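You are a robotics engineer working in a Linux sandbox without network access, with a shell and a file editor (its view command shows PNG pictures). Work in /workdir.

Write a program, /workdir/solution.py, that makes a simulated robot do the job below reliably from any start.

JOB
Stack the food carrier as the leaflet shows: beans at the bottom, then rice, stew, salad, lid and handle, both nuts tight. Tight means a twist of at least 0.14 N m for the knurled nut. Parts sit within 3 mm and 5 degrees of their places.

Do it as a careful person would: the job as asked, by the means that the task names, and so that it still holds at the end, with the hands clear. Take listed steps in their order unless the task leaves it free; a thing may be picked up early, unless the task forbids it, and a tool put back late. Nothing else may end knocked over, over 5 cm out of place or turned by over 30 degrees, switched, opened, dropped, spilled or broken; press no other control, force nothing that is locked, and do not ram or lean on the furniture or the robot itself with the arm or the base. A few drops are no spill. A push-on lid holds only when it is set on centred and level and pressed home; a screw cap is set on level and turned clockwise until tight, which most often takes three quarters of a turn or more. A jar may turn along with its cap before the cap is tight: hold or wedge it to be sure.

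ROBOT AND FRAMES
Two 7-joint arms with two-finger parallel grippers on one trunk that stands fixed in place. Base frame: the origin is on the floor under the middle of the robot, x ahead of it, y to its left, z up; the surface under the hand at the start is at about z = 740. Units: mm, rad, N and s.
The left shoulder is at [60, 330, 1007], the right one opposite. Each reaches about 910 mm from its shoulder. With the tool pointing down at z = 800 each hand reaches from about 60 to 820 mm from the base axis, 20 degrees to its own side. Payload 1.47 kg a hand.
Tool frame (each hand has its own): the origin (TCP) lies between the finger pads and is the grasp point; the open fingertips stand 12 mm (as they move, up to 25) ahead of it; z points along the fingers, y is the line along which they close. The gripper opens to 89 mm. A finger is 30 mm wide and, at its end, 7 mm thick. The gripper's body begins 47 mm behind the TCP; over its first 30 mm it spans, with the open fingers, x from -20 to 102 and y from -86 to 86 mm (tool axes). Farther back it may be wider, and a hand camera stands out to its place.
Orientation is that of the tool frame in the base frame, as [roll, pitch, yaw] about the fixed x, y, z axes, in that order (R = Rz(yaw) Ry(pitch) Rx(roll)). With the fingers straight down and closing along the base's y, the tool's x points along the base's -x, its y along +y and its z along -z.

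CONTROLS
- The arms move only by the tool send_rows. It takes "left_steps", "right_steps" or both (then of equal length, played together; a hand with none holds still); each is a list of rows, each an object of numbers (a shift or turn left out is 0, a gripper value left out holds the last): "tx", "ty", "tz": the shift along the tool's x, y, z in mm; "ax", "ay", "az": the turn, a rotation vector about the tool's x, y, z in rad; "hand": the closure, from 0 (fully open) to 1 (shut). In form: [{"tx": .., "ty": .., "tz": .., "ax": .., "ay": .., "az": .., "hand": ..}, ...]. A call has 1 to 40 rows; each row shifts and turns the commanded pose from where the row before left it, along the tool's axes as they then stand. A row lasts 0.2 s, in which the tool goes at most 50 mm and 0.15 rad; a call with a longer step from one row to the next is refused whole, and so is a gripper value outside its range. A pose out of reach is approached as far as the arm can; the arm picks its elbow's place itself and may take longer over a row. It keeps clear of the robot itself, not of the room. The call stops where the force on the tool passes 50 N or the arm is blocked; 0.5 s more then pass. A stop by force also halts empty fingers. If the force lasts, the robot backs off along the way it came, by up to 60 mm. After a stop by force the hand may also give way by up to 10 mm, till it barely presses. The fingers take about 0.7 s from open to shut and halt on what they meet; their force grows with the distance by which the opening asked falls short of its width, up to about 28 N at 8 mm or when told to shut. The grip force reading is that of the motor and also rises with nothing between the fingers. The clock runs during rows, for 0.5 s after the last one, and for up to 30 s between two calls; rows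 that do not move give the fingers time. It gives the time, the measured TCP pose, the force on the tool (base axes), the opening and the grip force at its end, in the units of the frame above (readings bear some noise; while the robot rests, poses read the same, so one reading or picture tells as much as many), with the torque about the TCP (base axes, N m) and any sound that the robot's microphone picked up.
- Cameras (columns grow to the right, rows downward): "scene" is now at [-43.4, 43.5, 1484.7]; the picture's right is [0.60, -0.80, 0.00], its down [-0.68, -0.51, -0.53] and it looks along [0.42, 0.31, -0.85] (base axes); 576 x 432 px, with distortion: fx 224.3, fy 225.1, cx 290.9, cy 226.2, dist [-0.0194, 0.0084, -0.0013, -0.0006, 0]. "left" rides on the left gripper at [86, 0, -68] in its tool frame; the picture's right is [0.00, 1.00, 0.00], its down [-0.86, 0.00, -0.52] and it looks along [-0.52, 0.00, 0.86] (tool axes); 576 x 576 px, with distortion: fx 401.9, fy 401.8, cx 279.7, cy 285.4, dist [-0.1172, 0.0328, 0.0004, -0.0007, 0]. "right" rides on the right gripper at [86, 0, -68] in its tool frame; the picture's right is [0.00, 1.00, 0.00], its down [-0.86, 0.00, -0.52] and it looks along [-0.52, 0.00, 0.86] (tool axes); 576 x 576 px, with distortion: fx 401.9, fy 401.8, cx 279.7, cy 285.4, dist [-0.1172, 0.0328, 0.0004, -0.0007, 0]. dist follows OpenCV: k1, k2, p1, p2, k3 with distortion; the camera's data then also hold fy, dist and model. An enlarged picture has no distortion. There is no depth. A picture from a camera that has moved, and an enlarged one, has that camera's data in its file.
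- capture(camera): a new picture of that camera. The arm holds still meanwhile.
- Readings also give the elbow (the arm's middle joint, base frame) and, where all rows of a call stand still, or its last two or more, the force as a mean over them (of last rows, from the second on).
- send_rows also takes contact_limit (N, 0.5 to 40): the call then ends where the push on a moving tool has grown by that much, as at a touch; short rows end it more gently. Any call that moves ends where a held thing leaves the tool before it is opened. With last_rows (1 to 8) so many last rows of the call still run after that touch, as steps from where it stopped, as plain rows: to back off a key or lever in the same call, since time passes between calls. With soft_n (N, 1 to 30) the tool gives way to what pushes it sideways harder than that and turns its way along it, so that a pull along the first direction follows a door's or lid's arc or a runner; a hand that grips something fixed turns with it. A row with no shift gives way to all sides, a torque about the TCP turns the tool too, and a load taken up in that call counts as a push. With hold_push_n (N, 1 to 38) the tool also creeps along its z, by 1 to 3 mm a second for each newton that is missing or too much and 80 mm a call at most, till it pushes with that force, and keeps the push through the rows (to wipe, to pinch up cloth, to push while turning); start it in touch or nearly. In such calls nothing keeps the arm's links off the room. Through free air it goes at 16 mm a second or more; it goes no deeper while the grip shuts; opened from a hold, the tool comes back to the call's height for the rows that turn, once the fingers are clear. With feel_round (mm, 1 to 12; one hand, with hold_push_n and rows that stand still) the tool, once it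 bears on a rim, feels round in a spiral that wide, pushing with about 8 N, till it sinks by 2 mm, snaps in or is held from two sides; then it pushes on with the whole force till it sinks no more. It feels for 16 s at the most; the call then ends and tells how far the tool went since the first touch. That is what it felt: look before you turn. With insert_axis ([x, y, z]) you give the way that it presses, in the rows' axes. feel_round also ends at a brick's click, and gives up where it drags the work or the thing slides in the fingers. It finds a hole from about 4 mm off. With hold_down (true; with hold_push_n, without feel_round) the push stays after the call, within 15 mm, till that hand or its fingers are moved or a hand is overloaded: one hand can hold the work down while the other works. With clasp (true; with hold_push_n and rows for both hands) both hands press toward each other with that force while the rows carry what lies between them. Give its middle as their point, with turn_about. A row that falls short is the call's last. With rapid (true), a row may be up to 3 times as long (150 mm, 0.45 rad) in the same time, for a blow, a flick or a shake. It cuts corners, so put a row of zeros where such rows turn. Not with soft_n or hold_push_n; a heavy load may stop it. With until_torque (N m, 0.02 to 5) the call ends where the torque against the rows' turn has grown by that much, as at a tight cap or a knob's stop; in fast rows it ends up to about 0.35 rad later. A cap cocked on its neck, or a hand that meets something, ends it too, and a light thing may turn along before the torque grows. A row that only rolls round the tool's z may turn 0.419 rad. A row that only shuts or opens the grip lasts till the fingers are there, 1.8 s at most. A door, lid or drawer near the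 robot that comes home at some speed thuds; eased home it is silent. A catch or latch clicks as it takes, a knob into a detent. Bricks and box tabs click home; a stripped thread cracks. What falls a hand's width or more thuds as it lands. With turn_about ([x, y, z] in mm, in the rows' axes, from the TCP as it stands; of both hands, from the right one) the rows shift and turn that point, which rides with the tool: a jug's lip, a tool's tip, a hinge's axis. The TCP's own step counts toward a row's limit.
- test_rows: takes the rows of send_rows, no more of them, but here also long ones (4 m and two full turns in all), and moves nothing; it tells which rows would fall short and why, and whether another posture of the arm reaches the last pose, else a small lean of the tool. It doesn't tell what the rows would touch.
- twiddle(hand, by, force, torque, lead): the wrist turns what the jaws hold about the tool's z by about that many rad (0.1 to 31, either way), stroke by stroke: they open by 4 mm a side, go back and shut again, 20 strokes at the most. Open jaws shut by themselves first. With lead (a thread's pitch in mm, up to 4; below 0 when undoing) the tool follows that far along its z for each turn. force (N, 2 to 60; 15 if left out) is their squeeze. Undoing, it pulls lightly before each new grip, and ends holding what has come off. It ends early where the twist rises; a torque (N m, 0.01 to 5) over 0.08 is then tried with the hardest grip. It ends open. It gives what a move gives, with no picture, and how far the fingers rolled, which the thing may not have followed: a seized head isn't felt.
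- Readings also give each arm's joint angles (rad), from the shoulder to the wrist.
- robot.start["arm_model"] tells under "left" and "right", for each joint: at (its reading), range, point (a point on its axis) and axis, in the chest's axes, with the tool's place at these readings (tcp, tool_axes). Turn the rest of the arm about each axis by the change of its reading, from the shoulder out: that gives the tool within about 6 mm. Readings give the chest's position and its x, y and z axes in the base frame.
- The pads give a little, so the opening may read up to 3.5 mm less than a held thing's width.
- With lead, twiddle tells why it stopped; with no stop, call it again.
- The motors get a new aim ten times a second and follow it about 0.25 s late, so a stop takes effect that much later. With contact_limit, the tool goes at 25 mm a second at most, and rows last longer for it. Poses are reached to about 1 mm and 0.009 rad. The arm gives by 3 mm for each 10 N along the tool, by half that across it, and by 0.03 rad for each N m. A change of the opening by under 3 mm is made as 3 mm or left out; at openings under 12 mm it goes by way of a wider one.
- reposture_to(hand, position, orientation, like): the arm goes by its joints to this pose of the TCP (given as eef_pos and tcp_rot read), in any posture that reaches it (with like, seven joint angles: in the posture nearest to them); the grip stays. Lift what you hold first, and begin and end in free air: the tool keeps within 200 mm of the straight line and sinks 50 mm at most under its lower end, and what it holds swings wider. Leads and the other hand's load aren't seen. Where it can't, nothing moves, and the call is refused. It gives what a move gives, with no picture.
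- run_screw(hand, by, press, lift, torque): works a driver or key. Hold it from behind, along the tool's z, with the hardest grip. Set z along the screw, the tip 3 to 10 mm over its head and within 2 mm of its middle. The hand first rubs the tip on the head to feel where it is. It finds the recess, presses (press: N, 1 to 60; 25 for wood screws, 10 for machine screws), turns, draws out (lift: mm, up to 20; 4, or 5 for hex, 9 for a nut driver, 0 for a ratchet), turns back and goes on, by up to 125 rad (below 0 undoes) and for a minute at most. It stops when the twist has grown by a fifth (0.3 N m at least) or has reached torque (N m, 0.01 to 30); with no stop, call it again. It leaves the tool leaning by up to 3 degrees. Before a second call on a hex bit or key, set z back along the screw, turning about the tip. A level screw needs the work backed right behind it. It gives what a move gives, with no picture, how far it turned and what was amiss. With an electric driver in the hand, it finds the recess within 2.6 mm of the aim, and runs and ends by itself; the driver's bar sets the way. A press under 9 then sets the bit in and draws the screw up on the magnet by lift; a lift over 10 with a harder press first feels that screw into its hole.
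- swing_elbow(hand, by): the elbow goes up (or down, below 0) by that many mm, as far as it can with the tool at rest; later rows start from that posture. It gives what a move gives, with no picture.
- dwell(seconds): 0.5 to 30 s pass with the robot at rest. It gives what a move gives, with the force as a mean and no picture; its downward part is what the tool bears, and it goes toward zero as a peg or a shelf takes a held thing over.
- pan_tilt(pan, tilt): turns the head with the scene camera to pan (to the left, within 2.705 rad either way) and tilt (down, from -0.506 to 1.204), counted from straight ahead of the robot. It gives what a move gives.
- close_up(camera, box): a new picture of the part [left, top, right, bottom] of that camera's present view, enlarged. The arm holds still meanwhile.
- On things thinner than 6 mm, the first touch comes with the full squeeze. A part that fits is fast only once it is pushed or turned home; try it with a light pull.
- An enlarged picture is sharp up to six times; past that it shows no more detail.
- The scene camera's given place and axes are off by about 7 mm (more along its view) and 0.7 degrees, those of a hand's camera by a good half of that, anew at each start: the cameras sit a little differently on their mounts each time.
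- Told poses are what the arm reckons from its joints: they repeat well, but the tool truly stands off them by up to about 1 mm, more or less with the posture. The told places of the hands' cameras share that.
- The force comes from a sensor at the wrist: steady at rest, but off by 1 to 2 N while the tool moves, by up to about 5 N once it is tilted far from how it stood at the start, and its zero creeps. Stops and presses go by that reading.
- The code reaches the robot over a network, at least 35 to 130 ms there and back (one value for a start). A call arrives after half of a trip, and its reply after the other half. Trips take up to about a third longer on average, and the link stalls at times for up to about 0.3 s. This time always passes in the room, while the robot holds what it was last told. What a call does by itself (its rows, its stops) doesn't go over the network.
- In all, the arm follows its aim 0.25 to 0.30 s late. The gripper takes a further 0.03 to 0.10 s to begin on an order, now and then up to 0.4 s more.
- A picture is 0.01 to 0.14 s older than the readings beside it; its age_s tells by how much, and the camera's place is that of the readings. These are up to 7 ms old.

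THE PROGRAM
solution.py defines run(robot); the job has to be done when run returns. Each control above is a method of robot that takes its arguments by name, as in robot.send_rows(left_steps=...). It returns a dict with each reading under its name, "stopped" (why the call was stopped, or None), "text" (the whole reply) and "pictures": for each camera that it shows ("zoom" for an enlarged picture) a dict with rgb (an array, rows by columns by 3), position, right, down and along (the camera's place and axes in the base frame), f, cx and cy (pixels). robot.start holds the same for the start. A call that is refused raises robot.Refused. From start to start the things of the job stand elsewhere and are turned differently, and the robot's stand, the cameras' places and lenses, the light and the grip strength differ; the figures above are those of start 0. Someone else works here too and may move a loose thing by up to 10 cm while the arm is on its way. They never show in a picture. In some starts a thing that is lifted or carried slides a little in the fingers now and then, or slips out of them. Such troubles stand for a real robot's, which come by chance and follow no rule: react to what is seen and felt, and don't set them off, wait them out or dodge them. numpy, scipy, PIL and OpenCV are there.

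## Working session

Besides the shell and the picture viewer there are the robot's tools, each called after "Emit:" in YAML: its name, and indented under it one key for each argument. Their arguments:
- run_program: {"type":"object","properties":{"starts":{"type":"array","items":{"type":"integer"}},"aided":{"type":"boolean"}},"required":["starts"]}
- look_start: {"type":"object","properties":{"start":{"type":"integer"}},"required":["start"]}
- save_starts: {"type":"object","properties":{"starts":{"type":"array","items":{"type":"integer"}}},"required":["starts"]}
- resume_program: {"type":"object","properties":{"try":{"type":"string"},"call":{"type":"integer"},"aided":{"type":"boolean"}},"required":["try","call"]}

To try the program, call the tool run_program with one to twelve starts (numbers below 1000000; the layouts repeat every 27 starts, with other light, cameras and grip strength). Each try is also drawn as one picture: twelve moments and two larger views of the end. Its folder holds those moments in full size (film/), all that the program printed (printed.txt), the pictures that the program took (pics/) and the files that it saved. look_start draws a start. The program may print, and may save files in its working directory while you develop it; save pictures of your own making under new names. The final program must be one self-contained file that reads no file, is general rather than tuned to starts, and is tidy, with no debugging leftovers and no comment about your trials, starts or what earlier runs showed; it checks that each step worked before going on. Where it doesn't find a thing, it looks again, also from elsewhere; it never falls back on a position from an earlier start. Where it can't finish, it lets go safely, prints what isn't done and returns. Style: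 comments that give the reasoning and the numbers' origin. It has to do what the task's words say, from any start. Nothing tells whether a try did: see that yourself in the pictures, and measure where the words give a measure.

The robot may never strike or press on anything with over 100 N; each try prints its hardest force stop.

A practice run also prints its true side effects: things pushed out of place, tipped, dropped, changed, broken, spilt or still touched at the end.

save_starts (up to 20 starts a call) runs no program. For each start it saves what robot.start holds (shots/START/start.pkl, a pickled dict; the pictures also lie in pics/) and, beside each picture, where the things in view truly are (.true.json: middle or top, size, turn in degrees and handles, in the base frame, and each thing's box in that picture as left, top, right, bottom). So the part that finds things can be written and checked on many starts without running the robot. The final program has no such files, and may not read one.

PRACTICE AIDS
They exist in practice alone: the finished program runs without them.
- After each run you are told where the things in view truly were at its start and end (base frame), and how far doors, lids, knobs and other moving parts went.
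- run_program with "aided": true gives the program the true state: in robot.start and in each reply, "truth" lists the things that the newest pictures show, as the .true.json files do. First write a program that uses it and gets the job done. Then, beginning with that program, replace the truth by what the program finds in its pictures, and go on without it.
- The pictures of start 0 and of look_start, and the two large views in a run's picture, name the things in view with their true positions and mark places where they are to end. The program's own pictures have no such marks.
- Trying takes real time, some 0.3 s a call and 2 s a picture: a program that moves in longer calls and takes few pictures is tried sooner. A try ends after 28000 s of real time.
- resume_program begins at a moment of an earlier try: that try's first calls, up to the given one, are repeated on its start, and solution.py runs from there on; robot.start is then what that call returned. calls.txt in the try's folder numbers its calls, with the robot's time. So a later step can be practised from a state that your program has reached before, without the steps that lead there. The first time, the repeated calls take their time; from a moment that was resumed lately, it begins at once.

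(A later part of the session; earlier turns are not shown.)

```bash
cd /workdir && ls -la . src dev runs && cat src/p1.py
```

```text
.:
total 56
drwxr-xr-x  8 agent agent 4096 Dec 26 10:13 .
drwxr-xr-x 22 root  root  4096 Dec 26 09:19 ..
drwxr-xr-x  2 agent agent 4096 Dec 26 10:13 dev
-rw-r--r--  1 agent agent  553 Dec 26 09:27 mont.py
drwxr-xr-x  2 agent agent 4096 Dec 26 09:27 pics
drwxr-xr-x  8 agent agent 4096 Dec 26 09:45 runs
drwxr-xr-x 29 agent agent 4096 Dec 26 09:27 shots
-rw-r--r--  1 agent agent 7193 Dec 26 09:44 solution.py
drwxr-xr-x  2 agent agent 4096 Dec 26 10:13 src
drwxr-xr-x  3 agent agent 4096 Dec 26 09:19 start0
-rw-r--r--  1 agent agent  684 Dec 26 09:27 tab.py
-rw-r--r--  1 agent agent  945 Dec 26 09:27 tab2.py

dev:
total 68
drwxr-xr-x 2 agent agent 4096 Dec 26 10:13 .
drwxr-xr-x 8 agent agent 4096 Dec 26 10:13 ..
-rw-r--r-- 1 agent agent  809 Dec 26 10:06 b1.py
-rw-r--r-- 1 agent agent 1640 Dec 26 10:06 b2.py
-rw-r--r-- 1 agent agent 3252 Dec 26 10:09 b3.py
-rw-r--r-- 1 agent agent 4052 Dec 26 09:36 base.py
-rw-r--r-- 1 agent agent 1419 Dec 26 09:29 e1.py
-rw-r--r-- 1 agent agent 2638 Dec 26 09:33 e2.py
-rw-r--r-- 1 agent agent 1347 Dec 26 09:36 e3.py
-rw-r--r-- 1 agent agent 3280 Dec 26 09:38 e4.py
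-rw-r--r-- 1 agent agent 3141 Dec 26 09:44 e5.py
-rw-r--r-- 1 agent agent 1339 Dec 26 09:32 kin0.py
-rw-r--r-- 1 agent agent 1786 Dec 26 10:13 t1.py
-rw-r--r-- 1 agent agent 4901 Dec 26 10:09 vis0.py
-rw-r--r-- 1 agent agent  462 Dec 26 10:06 x1.pkl
-rw-r--r-- 1 agent agent 1727 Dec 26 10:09 x2.pkl

runs:
total 32
drwxr-xr-x 8 agent agent 4096 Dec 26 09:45 .
drwxr-xr-x 8 agent agent 4096 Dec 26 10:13 ..
drwxr-xr-x 3 agent agent 4096 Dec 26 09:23 002_start1
drwxr-xr-x 4 agent agent 4096 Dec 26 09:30 004_start1
drwxr-xr-x 4 agent agent 4096 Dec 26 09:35 005_start1
drwxr-xr-x 4 agent agent 4096 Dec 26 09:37 006_start1
drwxr-xr-x 4 agent agent 4096 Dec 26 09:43 007_start1
drwxr-xr-x 4 agent agent 4096 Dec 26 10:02 008_start1

src:
total 44
drwxr-xr-x 2 agent agent  4096 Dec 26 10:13 .
drwxr-xr-x 8 agent agent  4096 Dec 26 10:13 ..
-rw-r--r-- 1 agent agent  9377 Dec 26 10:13 p1.py
-rw-r--r-- 1 agent agent 21912 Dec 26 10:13 p2.py
"""Stack the food carrier: four pans, lid, handle and two knurled nuts.

The left hand does the work and its camera does all the measuring: the parts'
outlines are matched to the edges in its pictures.  Units are mm, rad and N.
"""
import cv2
import numpy as np
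from scipy.spatial.transform import Rotation

# ---------------------------------------------------------------- the parts
# Sizes of the parts, measured in enlarged pictures.  A part's origin is the
# middle of its underside; its x runs through the two holes or rods.
TABLE = 740.0                     # height of the top, from the task
RIM_IN, RIM_OUT = 55.2, 57.8      # radii of the rim, of pans and dish alike
PAN_HEIGHT, EAR_TOP = 46.0, 40.0
FOOD_TOP = 28.0                   # the food lies 18 mm under the rim
DISH_FLOOR, DISH_RIM = 5.0, 11.0
PAN_PITCH = 40.0                  # a pan's foot sinks 6 mm into the one below
ROD_X, ROD_RADIUS, ROD_TOP = 72.0, 3.0, 206.0
HOLE_RADIUS = 4.7                 # so a hole has 1.7 mm of play on a rod
LID_RADIUS, LID_EDGE, LID_FACE = 58.9, 8.0, 10.5
KNOB_RADIUS, KNOB_TOP = 21.0, 23.0
STRAP_TOP, BAR_Z, BAR_RADIUS, BAR_END = 5.0, 40.3, 7.9, 38.0
NUT_RADIUS, NUT_TOP, NUT_SHOULDER = 12.3, 16.0, 4.0
LEAFLET_SIDE, LEAFLET_DEPTH, LEAFLET_TOP = 210.0, 96.0, 265.0   # an A-frame
PANS = ("beans", "rice", "stew", "salad")                       # bottom first

# ---------------------------------------------------------------- geometry
UP = np.array([0.0, 0.0, 1.0])
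DOWN = np.diag([-1.0, 1.0, -1.0])     # fingers down, closing along the base's y


def turn(vector):
    return Rotation.from_rotvec(vector).as_matrix()


def turn_vector(matrix):
    return Rotation.from_matrix(matrix).as_rotvec()


def turn_z(angle):
    c, s = np.cos(angle), np.sin(angle)
    return np.array([[c, -s, 0.0], [s, c, 0.0], [0.0, 0.0, 1.0]])


def heading(angle):
    return np.array([np.cos(angle), np.sin(angle), 0.0])


def bearing(vector):
    return float(np.arctan2(vector[1], vector[0]))


def wrap(angle, period=2 * np.pi):
    return (angle + period / 2) % period - period / 2


def length(vector):
    return np.linalg.norm(vector, axis=-1)


def apart(a, b):
    """Distance of two points as seen from above."""
    return length(np.asarray(a)[..., :2] - np.asarray(b)[..., :2])


class Pose:
    """A place p and axes R (as columns)."""

    def __init__(self, p, R):
        self.p, self.R = np.array(p, float), np.array(R, float)

    def __matmul__(self, other):
        return Pose(self.place(other.p), self.R @ other.R)

    def inverse(self):
        return Pose(-self.R.T @ self.p, self.R.T)

    def place(self, points):
        return np.asarray(points, float) @ self.R.T + self.p

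    def local(self, points):
        return (np.asarray(points, float) - self.p) @ self.R

    def shifted(self, by):
        return Pose(self.p + by, self.R)

    def raised(self, by):
        return self.shifted(by * UP)

    def at_height(self, z):
        return self.raised(z - self.p[2])

    def nudged(self, step):
        """Shifted by step[:3] and turned in place by step[3:], in base axes."""
        return Pose(self.p + step[:3], turn(step[3:]) @ self.R)

    @property
    def yaw(self):
        return bearing(self.R[:, 0])

    @property
    def tilt(self):
        """Angle between the z axis and the plumb line, up or down."""
        return float(np.arccos(min(1.0, abs(self.R[2, 2]))))


def standing(xy, yaw=0.0, z=TABLE):
    return Pose([xy[0], xy[1], z], turn_z(yaw))


# ---------------------------------------------------------------- outlines
# An outline is a list of points on a part's edges with their tangents, as an
# array of n x 2 x 3.  It depends on the eye's place (in the part's frame),
# since round things show another silhouette from each side.
def arc(centre, radius, count, start=0.0, end=2 * np.pi):
    a = start + (end - start) * (np.arange(count) + 0.5) / count
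    c, s, zero = np.cos(a), np.sin(a), 0 * a
    return np.stack([centre + radius * np.stack([c, s, zero], 1),
                     np.stack([-s, c, zero], 1)], 1)


def half_ring(centre, radius, count, eye, far):
    middle = bearing(eye - centre) + (np.pi if far else 0.0)
    return arc(np.array(centre, float), radius, count, middle - 1.4, middle + 1.4)


def line(a, b, count):
    a, b = np.array(a, float), np.array(b, float)
    points = a + (b - a) * (np.arange(count)[:, None] + 0.5) / count
    return np.stack([points, np.tile((b - a) / length(b - a), (count, 1))], 1)


def flanks(a, b, radius, count, eye):
    """The two silhouette lines of a cylinder from a to b."""
    a, b = np.array(a, float), np.array(b, float)
    axis = (b - a) / length(b - a)
    out = eye - a - axis * ((eye - a) @ axis)
    distance = max(length(out), 1.01 * radius)
    out, k = out / distance, radius / distance
    offsets = [radius * (k * out + side * np.sqrt(1 - k * k) * np.cross(axis, out))
               for side in (1, -1)]
    return np.vstack([line(a + o, b + o, count) for o in offsets])


def tabs(root, tip, half_width, corner, z, count):
    """Two flat tabs with rounded corners, one toward each end of the x axis."""
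    one = np.vstack([piece for side in (1, -1) for piece in (
        line([root, side * half_width, z], [tip - corner, side * half_width, z], count),
        arc([tip - corner, side * (half_width - corner), z], corner, 8, 0, side * np.pi / 2))])
    return np.vstack([one, one * [-1, -1, 1]])


def holes(z):
    return np.vstack([arc([side * ROD_X, 0, z], HOLE_RADIUS, 16) for side in (1, -1)])


def rim(z):
    return np.vstack([arc([0, 0, z], RIM_IN, 80), arc([0, 0, z - 0.8], RIM_OUT, 56)])


def past_rim(edges, eye, z):
    """Those edges outside a vessel that its rim, at height z, doesn't hide."""
    points = edges[:, 0]
    share = (z - points[:, 2:]) / (eye[2] - points[:, 2:])
    return edges[length((points + share * (eye - points))[:, :2]) > RIM_OUT + 1]


PAN_EARS = np.vstack([tabs(60, 85, 13.1, 11.3, EAR_TOP, 6), holes(EAR_TOP)])
FRAME_EARS = tabs(61, 85, 14.1, 12.5, 3.8, 5)
STRAP = np.vstack([tabs(0, 85.6, 13.1, 12.3, STRAP_TOP, 18), holes(STRAP_TOP)])


def pan_outline(eye):
    return np.vstack([rim(PAN_HEIGHT), past_rim(PAN_EARS, eye, PAN_HEIGHT)])


def dish_outline(eye):
    return np.vstack([rim(DISH_RIM), past_rim(FRAME_EARS, eye, DISH_RIM)])


def rod_outline(eye, side, bare_from):
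    """One rod from the height where it comes out of the stack."""
    x = side * ROD_X
    # The end is chamfered by 1 mm to a face of 2 mm radius; the face makes the
    # silhouette unless the eye looks down more steeply than the chamfer.
    steep = apart(eye, [x, 0]) < 0.9 * (eye[2] - ROD_TOP)
    radius, z = (2.9, ROD_TOP - 1) if steep else (2.0, ROD_TOP)
    thread = max(bare_from, ROD_TOP - 15)
    edges = [half_ring([x, 0, z], radius, 10, eye, far=True),
             flanks([x, 0, thread], [x, 0, ROD_TOP - 1], ROD_RADIUS - 0.1, 8, eye)]
    if bare_from < thread:
        count = int(np.clip((thread - bare_from) / 4, 4, 30))
        edges.append(flanks([x, 0, bare_from], [x, 0, thread], ROD_RADIUS, count, eye))
    return np.vstack(edges)


def frame_outline(eye):
    return np.vstack([dish_outline(eye)] + [rod_outline(eye, s, 15.0) for s in (1, -1)])


def lid_outline(eye):
    return np.vstack([arc([0, 0, LID_EDGE], LID_RADIUS, 80),
                      half_ring([0, 0, KNOB_TOP - 0.5], KNOB_RADIUS - 0.3, 20, eye, far=True),
                      half_ring([0, 0, LID_FACE], KNOB_RADIUS, 20, eye, far=False)
                      if apart(eye, [0, 0]) > 2 * KNOB_RADIUS else
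                      half_ring([0, 0, KNOB_TOP - 0.5], KNOB_RADIUS - 0.3, 20, eye, far=False)])


def handle_outline(eye):
    bar = flanks([3 - BAR_END, 0, BAR_Z], [BAR_END - 3, 0, BAR_Z], BAR_RADIUS, 16, eye)
    # The bar hides the strap where the line of sight passes through it.
    points = STRAP[:, 0]
    sight = eye - points
    across = np.maximum((sight[:, 1:] ** 2).sum(1), 1e-6)
    share = (([0, BAR_Z] - points[:, 1:]) * sight[:, 1:]).sum(1) / across
    nearest = points + share[:, None] * sight
    hidden = ((share > 0) & (length(nearest[:, 1:] - [0, BAR_Z]) < BAR_RADIUS + 1)
              & (abs(nearest[:, 0]) < BAR_END + 8))
    return np.vstack([STRAP[~hidden], bar])


def nut_outline(eye):
    return np.vstack([half_ring([0, 0, NUT_TOP - 0.7], NUT_RADIUS, 20, eye, far=True),
                      half_ring([0, 0, NUT_SHOULDER], NUT_RADIUS, 20, eye, far=False),
                      flanks([0, 0, NUT_SHOULDER], [0, 0, NUT_TOP - 1], NUT_RADIUS + 0.1, 5, eye),
                      half_ring([0, 0, NUT_TOP - 0.4], 3.2, 8, eye, far=True),
                      half_ring([0, 0, NUT_TOP], 3.45, 8, eye, far=False)])


def leaflet_outline(eye):
    """The printed face; x points from its foot to under its ridge."""
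    foot, ridge = np.array([-LEAFLET_DEPTH, 0, 3.0]), np.array([0, 0, LEAFLET_TOP])
    side = np.array([0, LEAFLET_SIDE, 0])
    return np.vstack([line(foot - side, foot + side, 50), line(foot - side, ridge - side, 25),
                      line(foot + side, ridge + side, 25)])


OUTLINES = {"frame": frame_outline, "lid": lid_outline, "handle": handle_outline,
            "nut": nut_outline, "leaflet": leaflet_outline,
            **{name: pan_outline for name in PANS}}


def kind(name):
    """'nut 1' and 'nut 2' are both of the kind 'nut'."""
    return name.split()[0]
```

```bash
cd /workdir && cat src/p2.py
```

```text
# ---------------------------------------------------------------- pictures
FULL_OPENING = 88.8


def finger_reach(opening):
    """How far the fingertips stand ahead of the TCP: they swing on an arc."""
    return float(np.interp(opening, [0, 27, 44, 62, 75, 88.8], [24.7, 25.1, 24, 20.8, 17.3, 12.3]))


def box(x, y, z):
    return np.array([[a, b, c] for a in x for b in y for c in z], float)


def finger_blocks(opening, margin):
    """Boxes round the fingers in the tool frame: tip, shank and linkage."""
    tip, y = finger_reach(opening), opening / 2
    return [box((-half - margin, half + margin),
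                (side * (y - margin), side * (y + thick + margin)),
                (tip - end, tip - start + margin))
            for side in (1, -1)
            for half, thick, start, end in ((16, 7, 0, 17), (16, 12, 17, 42), (18, 24, 41, 55),
                                            (18, 45, 50, 70))]


class Mount:
    """Where a hand's camera sits on its tool.

    The told place is off by some mm and tenths of a degree, anew each time;
    `error` is that offset in the camera's axes, found by calibrate().
    """

    def __init__(self):
        self.told, self.error, self.known = [], np.zeros(6), False

    def note(self, tool, camera):
        self.told.append(tool.inverse() @ camera)

    def on_tool(self):
        """The told mount; a mean, as the TCP's readings bear some noise."""
        turns = Rotation.from_matrix([m.R for m in self.told]).mean()
        return Pose(np.median([m.p for m in self.told], axis=0), turns.as_matrix())


class View:
    """One picture of a hand's camera with all that is known about it."""

    def __init__(self, picture, mount, tool, opening):
        self.rgb = picture["rgb"].astype(np.float32)
        self.lens = [picture["f"], picture.get("fy", picture["f"]), picture["cx"], picture["cy"]]
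        self.distortion = picture.get("dist", np.zeros(5))
        # In an enlarged picture an edge is some pixels wide; all pixel
        # measures grow with it.  500 px is a little over the plain focal length.
        self.grain = max(1.0, np.sqrt(picture["f"] / 500))
        self.smooth = cv2.GaussianBlur(self.rgb, (0, 0), 0.7 * self.grain)
        axes = np.array([picture["right"], picture["down"], picture["along"]]).T
        self.told = Pose(picture["position"], Rotation.from_matrix(axes).as_matrix())
        self.mount, self.opening = mount, opening
        mount.note(tool, self.told)
        # The camera's place is steadier than the TCP's reading.
        self.tool = self.told @ mount.on_tool().inverse()
        self.free = np.ones(self.rgb.shape[:2], np.uint8)
        for block in finger_blocks(opening, 1.0 if mount.known else 6.0):
            self.hide(self.tool.place(block))

    @property
    def camera(self):
        error = self.mount.error
        return self.told @ Pose(error[:3], turn(error[3:]))

    def project(self, points):
        seen = self.camera.local(points)
        depth = np.maximum(seen[..., 2], 1.0)
        # Far outside the picture the lens's formula folds back; stay short of it.
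        x, y = (np.clip(seen[..., i] / depth, -1.5, 1.5) for i in (0, 1))
        k1, k2, p1, p2 = self.distortion[:4]
        r2 = x * x + y * y
        gain = 1 + k1 * r2 + k2 * r2 * r2
        fx, fy, cx, cy = self.lens
        return np.stack([fx * (x * gain + 2 * p1 * x * y + p2 * (r2 + 2 * x * x)) + cx,
                         fy * (y * gain + p1 * (r2 + 2 * y * y) + 2 * p2 * x * y) + cy], -1)

    def hide(self, points):
        """Leave out the pixels that the hull of these points covers."""
        hull = cv2.convexHull(self.project(points).round().astype(np.int32))
        cv2.fillConvexPoly(self.free, hull, 0)

    def shows(self, pixels):
        u, v = (np.round(pixels[..., i]).astype(int) for i in (0, 1))
        rows, columns = self.free.shape
        inside = (u >= 3) & (v >= 3) & (u < columns - 3) & (v < rows - 3)
        return inside & (self.free[np.clip(v, 0, rows - 1), np.clip(u, 0, columns - 1)] > 0)

    def sample(self, pixels):
        pixels = pixels.astype(np.float32)
        return cv2.remap(self.smooth, pixels[..., 0], pixels[..., 1], cv2.INTER_LINEAR,
                         borderMode=cv2.BORDER_REPLICATE)

    def colours(self, points):
        """The colours at those of the points that the picture shows."""
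        pixels = self.project(points)
        pixels = pixels[self.shows(pixels)]
        return self.sample(pixels[None])[0] if len(pixels) else np.zeros((0, 3))

    def ray(self, pixel):
        fx, fy, cx, cy = self.lens
        flat = cv2.undistortPoints(np.array([[pixel]], float), np.array(
            [[fx, 0, cx], [0, fy, cy], [0, 0, 1]]), np.array(self.distortion, float))
        return self.camera.R @ np.append(flat.ravel(), 1.0)

    def on_level(self, pixel, z):
        ray, eye = self.ray(pixel), self.camera.p
        return eye + ray * (z - eye[2]) / min(ray[2], -1e-3)


# ---------------------------------------------------------------- edge fitting
FAINTEST_EDGE = 3.0     # grey levels per pixel; the pictures' grain stays below


class Edges:
    """What a picture shows across an outline, within `reach` pixels of it."""

    def __init__(self, view, outline, pose, spread=None, reach=3.0):
        edges = outline(pose.local(view.camera.p))
        self.view, self.total = view, len(edges)
        edges = edges[view.shows(view.project(pose.place(edges[:, 0])))]
        self.points = pose.place(edges[:, 0])
        self.count = len(edges)
        if not self.count:
            return
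        pixels = view.project(self.points)
        along = view.project(self.points + 0.2 * edges[:, 1] @ pose.R.T) - pixels
        along *= view.grain / np.maximum(length(along), 1e-9)[:, None]
        across = along[:, ::-1] * [1, -1]
        # By how many grains each point moves across its edge per mm of shift ...
        self.by_shift = np.stack([((view.project(self.points + 0.2 * axis) - pixels) * across).sum(1)
                                  for axis in np.eye(3)], 1) / (0.2 * view.grain ** 2)
        # ... and so per step of the whole pose.
        self.by_step = self.about(pose.p)
        if spread is not None:
            reach += min(40.0, np.percentile(length(self.by_step * spread), 90) * 2.2)
        reach = np.ceil(reach)
        self.offsets = np.arange(-reach, reach + 0.1, 0.5)
        ladder = np.arange(-reach - 1, reach + 1.1, 0.5)
        across_line = pixels[:, None] + ladder[:, None] * across[:, None]
        profile = sum(view.sample(across_line + k * along[:, None]) for k in (-1.3, 0, 1.3)) / 3
        slope = length(profile[:, 2:] - profile[:, :-2])
        before, here, after = slope[:, :-2], slope[:, 1:-1], slope[:, 2:]
        peak = (here >= before) & (here > after) & (here > FAINTEST_EDGE)
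        # Strong edges count little more than clear ones: a glint is no better.
        self.strength = peak * here / (here + 2 * FAINTEST_EDGE)
        self.exact = self.offsets + 0.25 * (before - after) / np.minimum(
            before - 2 * here + after, -1e-6)

    def about(self, centre):
        return np.hstack([self.by_shift, np.cross(self.points - centre, self.by_shift)])

    def support(self, steps, blur):
        """How well each of these steps would lay the outline on edges."""
        tent = np.clip(1 - abs(self.offsets[:, None] - self.offsets) / (2 * blur), 0, 1)
        near = (self.strength[:, None, :] * tent).max(2)
        near -= near.mean(1, keepdims=True)       # clutter fits everywhere: no merit
        index = np.round((steps @ self.by_step.T - self.offsets[0]) * 2).astype(int)
        return near[np.arange(self.count), np.clip(index, 0, len(self.offsets) - 1)].sum(1)

    def nearest(self, width):
        """Each point's distance to its likeliest edge, and the weight of that."""
        merit = self.strength * np.exp(-0.5 * (self.offsets / width) ** 2)
        rows, best = np.arange(self.count), merit.argmax(1)
        found = merit[rows, best] > 0.01
        miss = np.where(found, self.exact[rows, best], 0.0)
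        return miss, found * self.strength[rows, best] / (1 + (2 * miss / width) ** 2)


class Fit:
    """A fitted pose; `quality` is the share of its visible outline that lies on
    edges, `seen` the share of the outline that is visible."""

    def __init__(self, pose, quality, seen):
        self.pose, self.quality, self.seen = pose, quality, seen

    def good(self, quality=0.55, seen=0.45):
        return self.quality >= quality and self.seen >= seen


def flat_spread(shift, yaw=0.0, rise=0.0):
    """The doubt about a thing that stands level."""
    return np.array([shift, shift, rise, 0.0, 0.0, yaw])


def fit(views, outline, guess, spread):
    """The pose near `guess` at which the outline lies on the pictures' edges.

    `spread` is the guess's standard deviation along and about the base's axes.
    A shrinking random search finds the right edges among their neighbours,
    then least squares settle on them.
    """
    def gather(pose, **how):
        every = [Edges(view, outline, pose, **how) for view in views]
        return [e for e in every if e.count], sum(e.total for e in every)

    dice = np.random.default_rng(0)
    pose, gone = guess, np.zeros(6)
    for share in (1.0, 0.35):
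        edges, _ = gather(pose, spread=share * spread)
        if not edges:
            return Fit(guess, 0.0, 0.0)
        pull = 0.01 * sum(e.count for e in edges) / np.maximum(spread, 1e-9) ** 2
        scale = max(np.median(length(e.by_step * share * spread)) for e in edges)
        best = np.zeros((1, 6))
        for narrow in (1.0, 0.4, 0.15):
            steps = dice.normal(size=(1200, 6)) * share * narrow * spread
            steps = np.vstack([best, steps + best[np.arange(1200) % len(best)]])
            blur = float(np.clip(0.25 * narrow * scale, 0.75, 3.0))
            merit = sum(e.support(steps, blur) for e in edges) - (steps + gone) ** 2 @ pull / 2
            best = steps[np.argsort(-merit)[:8]]
        pose, gone = pose.nudged(best[0]), gone + best[0]
    loose = spread > 0
    for width in (2.0, 1.4, 1.0, 1.0):
        edges, total = gather(pose, reach=2 * width + 1)
        if not edges:
            return Fit(guess, 0.0, 0.0)
        miss, weight = np.hstack([e.nearest(width) for e in edges])
        slopes = np.vstack([e.by_step for e in edges])[:, loose]
        # Neighbouring points err alike, so each counts as 1.5 px, not as its 0.3.
        pull = (1.5 / spread[loose]) ** 2
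        step = np.zeros(6)
        step[loose] = np.linalg.solve(slopes.T * weight @ slopes + np.diag(pull),
                                      slopes.T @ (weight * miss) - pull * gone[loose])
        pose, gone = pose.nudged(step), gone + step
    return Fit(pose, float(np.mean((weight > 0) & (abs(miss) < 1.0))), len(miss) / total)


def calibrate(mount, sightings, poses):
    """Find the camera's mount error together with the parts' places.

    `sightings` are pairs of a view and the name of a part that stood still in
    it.  Views with the wrist rolled differently pin the offset across the tool;
    the parts' known sizes and the table's height pin the rest.
    """
    names = sorted({name for _, name in sightings})
    size = 6 + 3 * len(names)
    # The task gives the mount as good to about 4 mm and 0.4 degrees.
    pull = (1.5 / np.array([4.0] * 3 + [0.007] * 3 + [30.0, 30.0, 0.3] * len(names))) ** 2
    for width in (2.5, 1.8, 1.2, 1.0, 1.0):
        normal, right = np.diag(pull), np.zeros(size)
        right[:6] = -pull[:6] * mount.error
        for view, name in sightings:
            edges = Edges(view, OUTLINES[kind(name)], poses[name], reach=2 * width + 1)
            if not edges.count:
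                continue
            miss, weight = edges.nearest(width)
            camera, slopes = view.camera, np.zeros((edges.count, size))
            moved = -edges.about(camera.p)
            slopes[:, :3], slopes[:, 3:6] = moved[:, :3] @ camera.R, moved[:, 3:] @ camera.R
            at = 6 + 3 * names.index(name)
            slopes[:, at:at + 3] = edges.by_step[:, [0, 1, 5]]
            normal += slopes.T * weight @ slopes
            right += slopes.T @ (weight * miss)
        step = np.linalg.solve(normal, right)
        mount.error = mount.error + step[:6]
        for name, (x, y, yaw) in zip(names, step[6:].reshape(-1, 3)):
            poses[name] = poses[name].nudged(np.array([x, y, 0, 0, 0, yaw]))


# ---------------------------------------------------------------- finding parts
def tint(rgb):
    """Red and blue against green, as logarithms: shade doesn't change them."""
    logs = np.log(np.asarray(rgb, np.float32) + 6)
    return logs[..., [0, 2]] - logs[..., 1:2]


def is_red(rgb):
    return tint(rgb)[..., 0] > 0.5


def is_leafy(rgb):
    return (tint(rgb)[..., 1] < -0.5) & (tint(rgb)[..., 0] < -0.1)


def disc_points(pose, z, inner, outer):
    """Points all over a level ring on a part."""
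    return pose.place(np.vstack([arc([0, 0, z], r, 40)[:, 0] for r in np.linspace(inner, outer, 5)]))


class Plan:
    """A picture redrawn from straight above, as if all lay at height z."""

    STEP = 2.0      # mm per cell

    def __init__(self, view, z):
        eye, ahead = view.camera.p, view.camera.R[:, 2]
        height = eye[2] - z
        centre = eye + ahead * height * 0.8
        half = min(450.0, 1.1 * height + 60)
        axis = np.arange(-half, half, self.STEP)
        x, y = np.meshgrid(centre[0] + axis, centre[1] + axis, indexing="ij")
        self.points = np.stack([x, y, np.full_like(x, z)], -1)
        pixels = view.project(self.points)
        self.valid = cv2.erode(view.shows(pixels).astype(np.uint8), np.ones((3, 3))) > 0
        # Blur the picture by as much as it shrinks, lest thin rims fall between cells.
        shrink = view.lens[0] * self.STEP / height
        blurred = cv2.GaussianBlur(view.rgb, (0, 0), max(0.6, 0.4 * shrink))
        self.rgb = cv2.remap(blurred, *np.moveaxis(pixels.astype(np.float32), -1, 0), cv2.INTER_LINEAR)
        gx, gy = (cv2.Sobel(self.rgb, -1, i, 1 - i, scale=0.125) for i in (0, 1))
        # Edge directions as doubled angles, so that dark to light and light to
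        # dark count alike; their length is near 1 for any clear edge.
        xx, yy, xy = (gx * gx).sum(2), (gy * gy).sum(2), (gx * gy).sum(2)
        gain = (self.valid / (xx + yy + 30)).astype(np.float32)
        self.grain = [cv2.GaussianBlur(c * gain, (0, 0), 0.6) for c in (xx - yy, 2 * xy)]

    def match(self, edges, yaw):
        """How well the flat outline, so turned, fits at each cell: up to 1."""
        points, tangents = (edges[:, i] @ turn_z(yaw).T for i in (0, 1))
        cells = np.round(points[:, :2] / self.STEP).astype(int)
        half = abs(cells).max()
        doubled = 2 * np.arctan2(tangents[:, 1], tangents[:, 0]) + np.pi
        total = 0
        for grain, weight in zip(self.grain, (np.cos(doubled), np.sin(doubled))):
            kernel = np.zeros((2 * half + 1,) * 2, np.float32)
            np.add.at(kernel, tuple((cells + half).T), weight / len(cells))
            total = total + cv2.filter2D(grain, -1, kernel, borderType=cv2.BORDER_CONSTANT)
        return total

    def best_places(self, edges, yaws, least, count):
        """The best few places and turns for an outline, 40 mm apart or more."""
        matches = np.array([self.match(edges, yaw) for yaw in yaws])
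        best, places = matches.max(0), []
        while len(places) < count and best.max() > least:
            cell = np.unravel_index(best.argmax(), best.shape)
            places.append(standing(self.points[cell], yaws[matches[(slice(None), *cell)].argmax()]))
            best[apart(self.points, self.points[cell]) < 40] = 0
        return places


class Finder:
    """Finds the parts that stand on the table, anywhere in a picture."""

    def __init__(self, views, shoulder):
        # The table fills most of the band that the arm works in.
        band = np.array([shoulder * [1, 1, 0] + r * heading(a) + TABLE * UP
                         for r in range(450, 700, 10) for a in np.arange(-0.5, 0.9, 0.02)])
        colours = np.vstack([view.colours(band) for view in views])
        tints = tint(colours)
        self.table = np.median(tints, axis=0)
        for _ in range(3):
            self.table = np.median(tints[length(tints - self.table) < 0.15], axis=0)

    def is_table(self, rgb):
        # Bare steel lies about 0.35 from the table's tint: draw the line halfway.
        return length(tint(rgb) - self.table) < 0.17

    def surroundings(self, view, pose, radius):
        """The share of table round a place, and the table's brightness there."""
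        ring = view.colours(disc_points(pose, 0, radius, radius + 25))
        table = self.is_table(ring)
        if not table.any():
            return 0.0, 1.0
        return table.mean(), np.percentile(ring[table].mean(1), 70)

    def contents(self, view, pose):
        """Which pan this is, by its food."""
        food = view.colours(disc_points(pose, 0.5 * (FOOD_TOP + PAN_HEIGHT), 8, 36))
        around, brightness = self.surroundings(view, pose, 70)
        if len(food) < 60 or around < 0.25:
            return None
        grey = food.mean(1)
        if is_red(food).mean() > 0.5:
            return "stew"
        if is_leafy(food).mean() > 0.5:
            return "salad"
        if np.median(grey) < 0.55 * brightness:
            return "beans"
        # Grains make rice speckled; the dish and the lid are smooth.
        speckle = np.median(abs(np.diff(grey))) / np.median(grey)
        return "rice" if speckle > 0.025 and self.is_table(food).mean() < 0.3 else None

    def is_what_it_seems(self, view, name, pose):
        """Whether the colours inside a fitted outline are that part's."""
        if name in PANS:
            return self.contents(view, pose) == name
        around, brightness = self.surroundings(view, pose, 18 if name == "nut" else 66)
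        if name == "nut":
            face = view.colours(disc_points(pose, NUT_TOP, 6, 10))
            return around > 0.4 and len(face) > 100 and is_red(face).mean() > 0.8
        if name == "handle":
            dark = view.colours(pose.place(line([-30, 0, BAR_Z], [30, 0, BAR_Z], 30)[:, 0]))
            light = view.colours(pose.place(np.vstack(
                [line([s * 45, 0, STRAP_TOP], [s * 64, 0, STRAP_TOP], 15)[:, 0] for s in (1, -1)])))
        else:
            dark = view.colours(disc_points(pose, KNOB_TOP if name == "lid" else DISH_FLOOR, 3, 14))
            light = view.colours(disc_points(pose, LID_EDGE, 38, 48))
        if min(len(dark), len(light)) < 10 or around < 0.25 or self.is_table(light).mean() > 0.5:
            return False
        black_middle = np.median(dark) < 0.7 * np.median(light)
        if name == "frame":
            return not black_middle and np.median(light) > 0.55 * brightness
        return black_middle and not is_red(light).any()

    def turned(self, view, outline, pose):
        """A round part's pose, turned to where its ears show best."""
        def merit(yaw):
            edges = Edges(view, outline, standing(pose.p, yaw, pose.p[2]))
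            return edges.nearest(2.0)[1].sum() if edges.count else 0.0
        return standing(pose.p, max(np.arange(0, np.pi, 0.05), key=merit), pose.p[2])

    def guesses(self, view, wanted):
        """Rough places of things that might be the wanted parts."""
        # Until the mount is known the height is doubtful too.
        rise = 0.5 if view.mount.known else 4.0
        centred = flat_spread(3.0, rise=rise)
        if wanted & set(PANS):
            ring = arc([0, 0, 0], RIM_OUT - 1, 120)
            for pose in Plan(view, TABLE + PAN_HEIGHT).best_places(ring, [0.0], 0.2, 7):
                name = self.contents(view, pose)
                if name in wanted:
                    pose = fit([view], lambda eye: rim(PAN_HEIGHT), pose, centred).pose
                    yield name, self.turned(view, pan_outline, pose)
        if wanted & {"frame", "lid", "handle"}:
            plan = Plan(view, TABLE + LID_EDGE)
            for pose in plan.best_places(arc([0, 0, 0], RIM_OUT + 0.7, 120), [0.0], 0.2, 7):
                if "lid" in wanted and self.is_what_it_seems(view, "lid", pose):
                    yield "lid", pose
                elif "frame" in wanted and self.is_what_it_seems(view, "frame", pose):
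                    pose = fit([view], lambda eye: rim(DISH_RIM), pose, centred).pose
                    yield "frame", self.turned(view, dish_outline, pose)
            if "handle" in wanted:
                strap = tabs(0, 85.6, 13.1, 12.3, 0, 16)
                for pose in plan.best_places(strap, np.arange(0, np.pi, 0.07), 0.25, 5):
                    if self.is_what_it_seems(view, "handle", pose):
                        yield "handle", pose
        if "nut" in wanted:
            red = (is_red(view.smooth) & (view.free > 0)).astype(np.uint8)
            _, _, stats, middles = cv2.connectedComponentsWithStats(red)
            for area, middle in zip(stats[1:, cv2.CC_STAT_AREA], middles[1:]):
                place = view.on_level(middle, TABLE + 0.6 * NUT_TOP)
                radius = view.lens[0] * NUT_RADIUS / max(view.camera.local(place)[2], 1.0)
                if 0.55 < area / (np.pi * radius ** 2) < 1.8:
                    yield "nut", standing(place)

    def find(self, view, wanted):
        """The wanted kinds of parts that the picture shows, as (kind, Fit)."""
        found = []
        for name, pose in self.guesses(view, set(wanted)):
            rise = 0.0 if view.mount.known else 4.0
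            spread = flat_spread(2.5, 0.0 if name in ("lid", "nut") else 0.04, rise)
            result = fit([view], OUTLINES[name], pose, spread)
            if result.good() and self.is_what_it_seems(view, name, result.pose):
                found.append((name, result))
        return found
```

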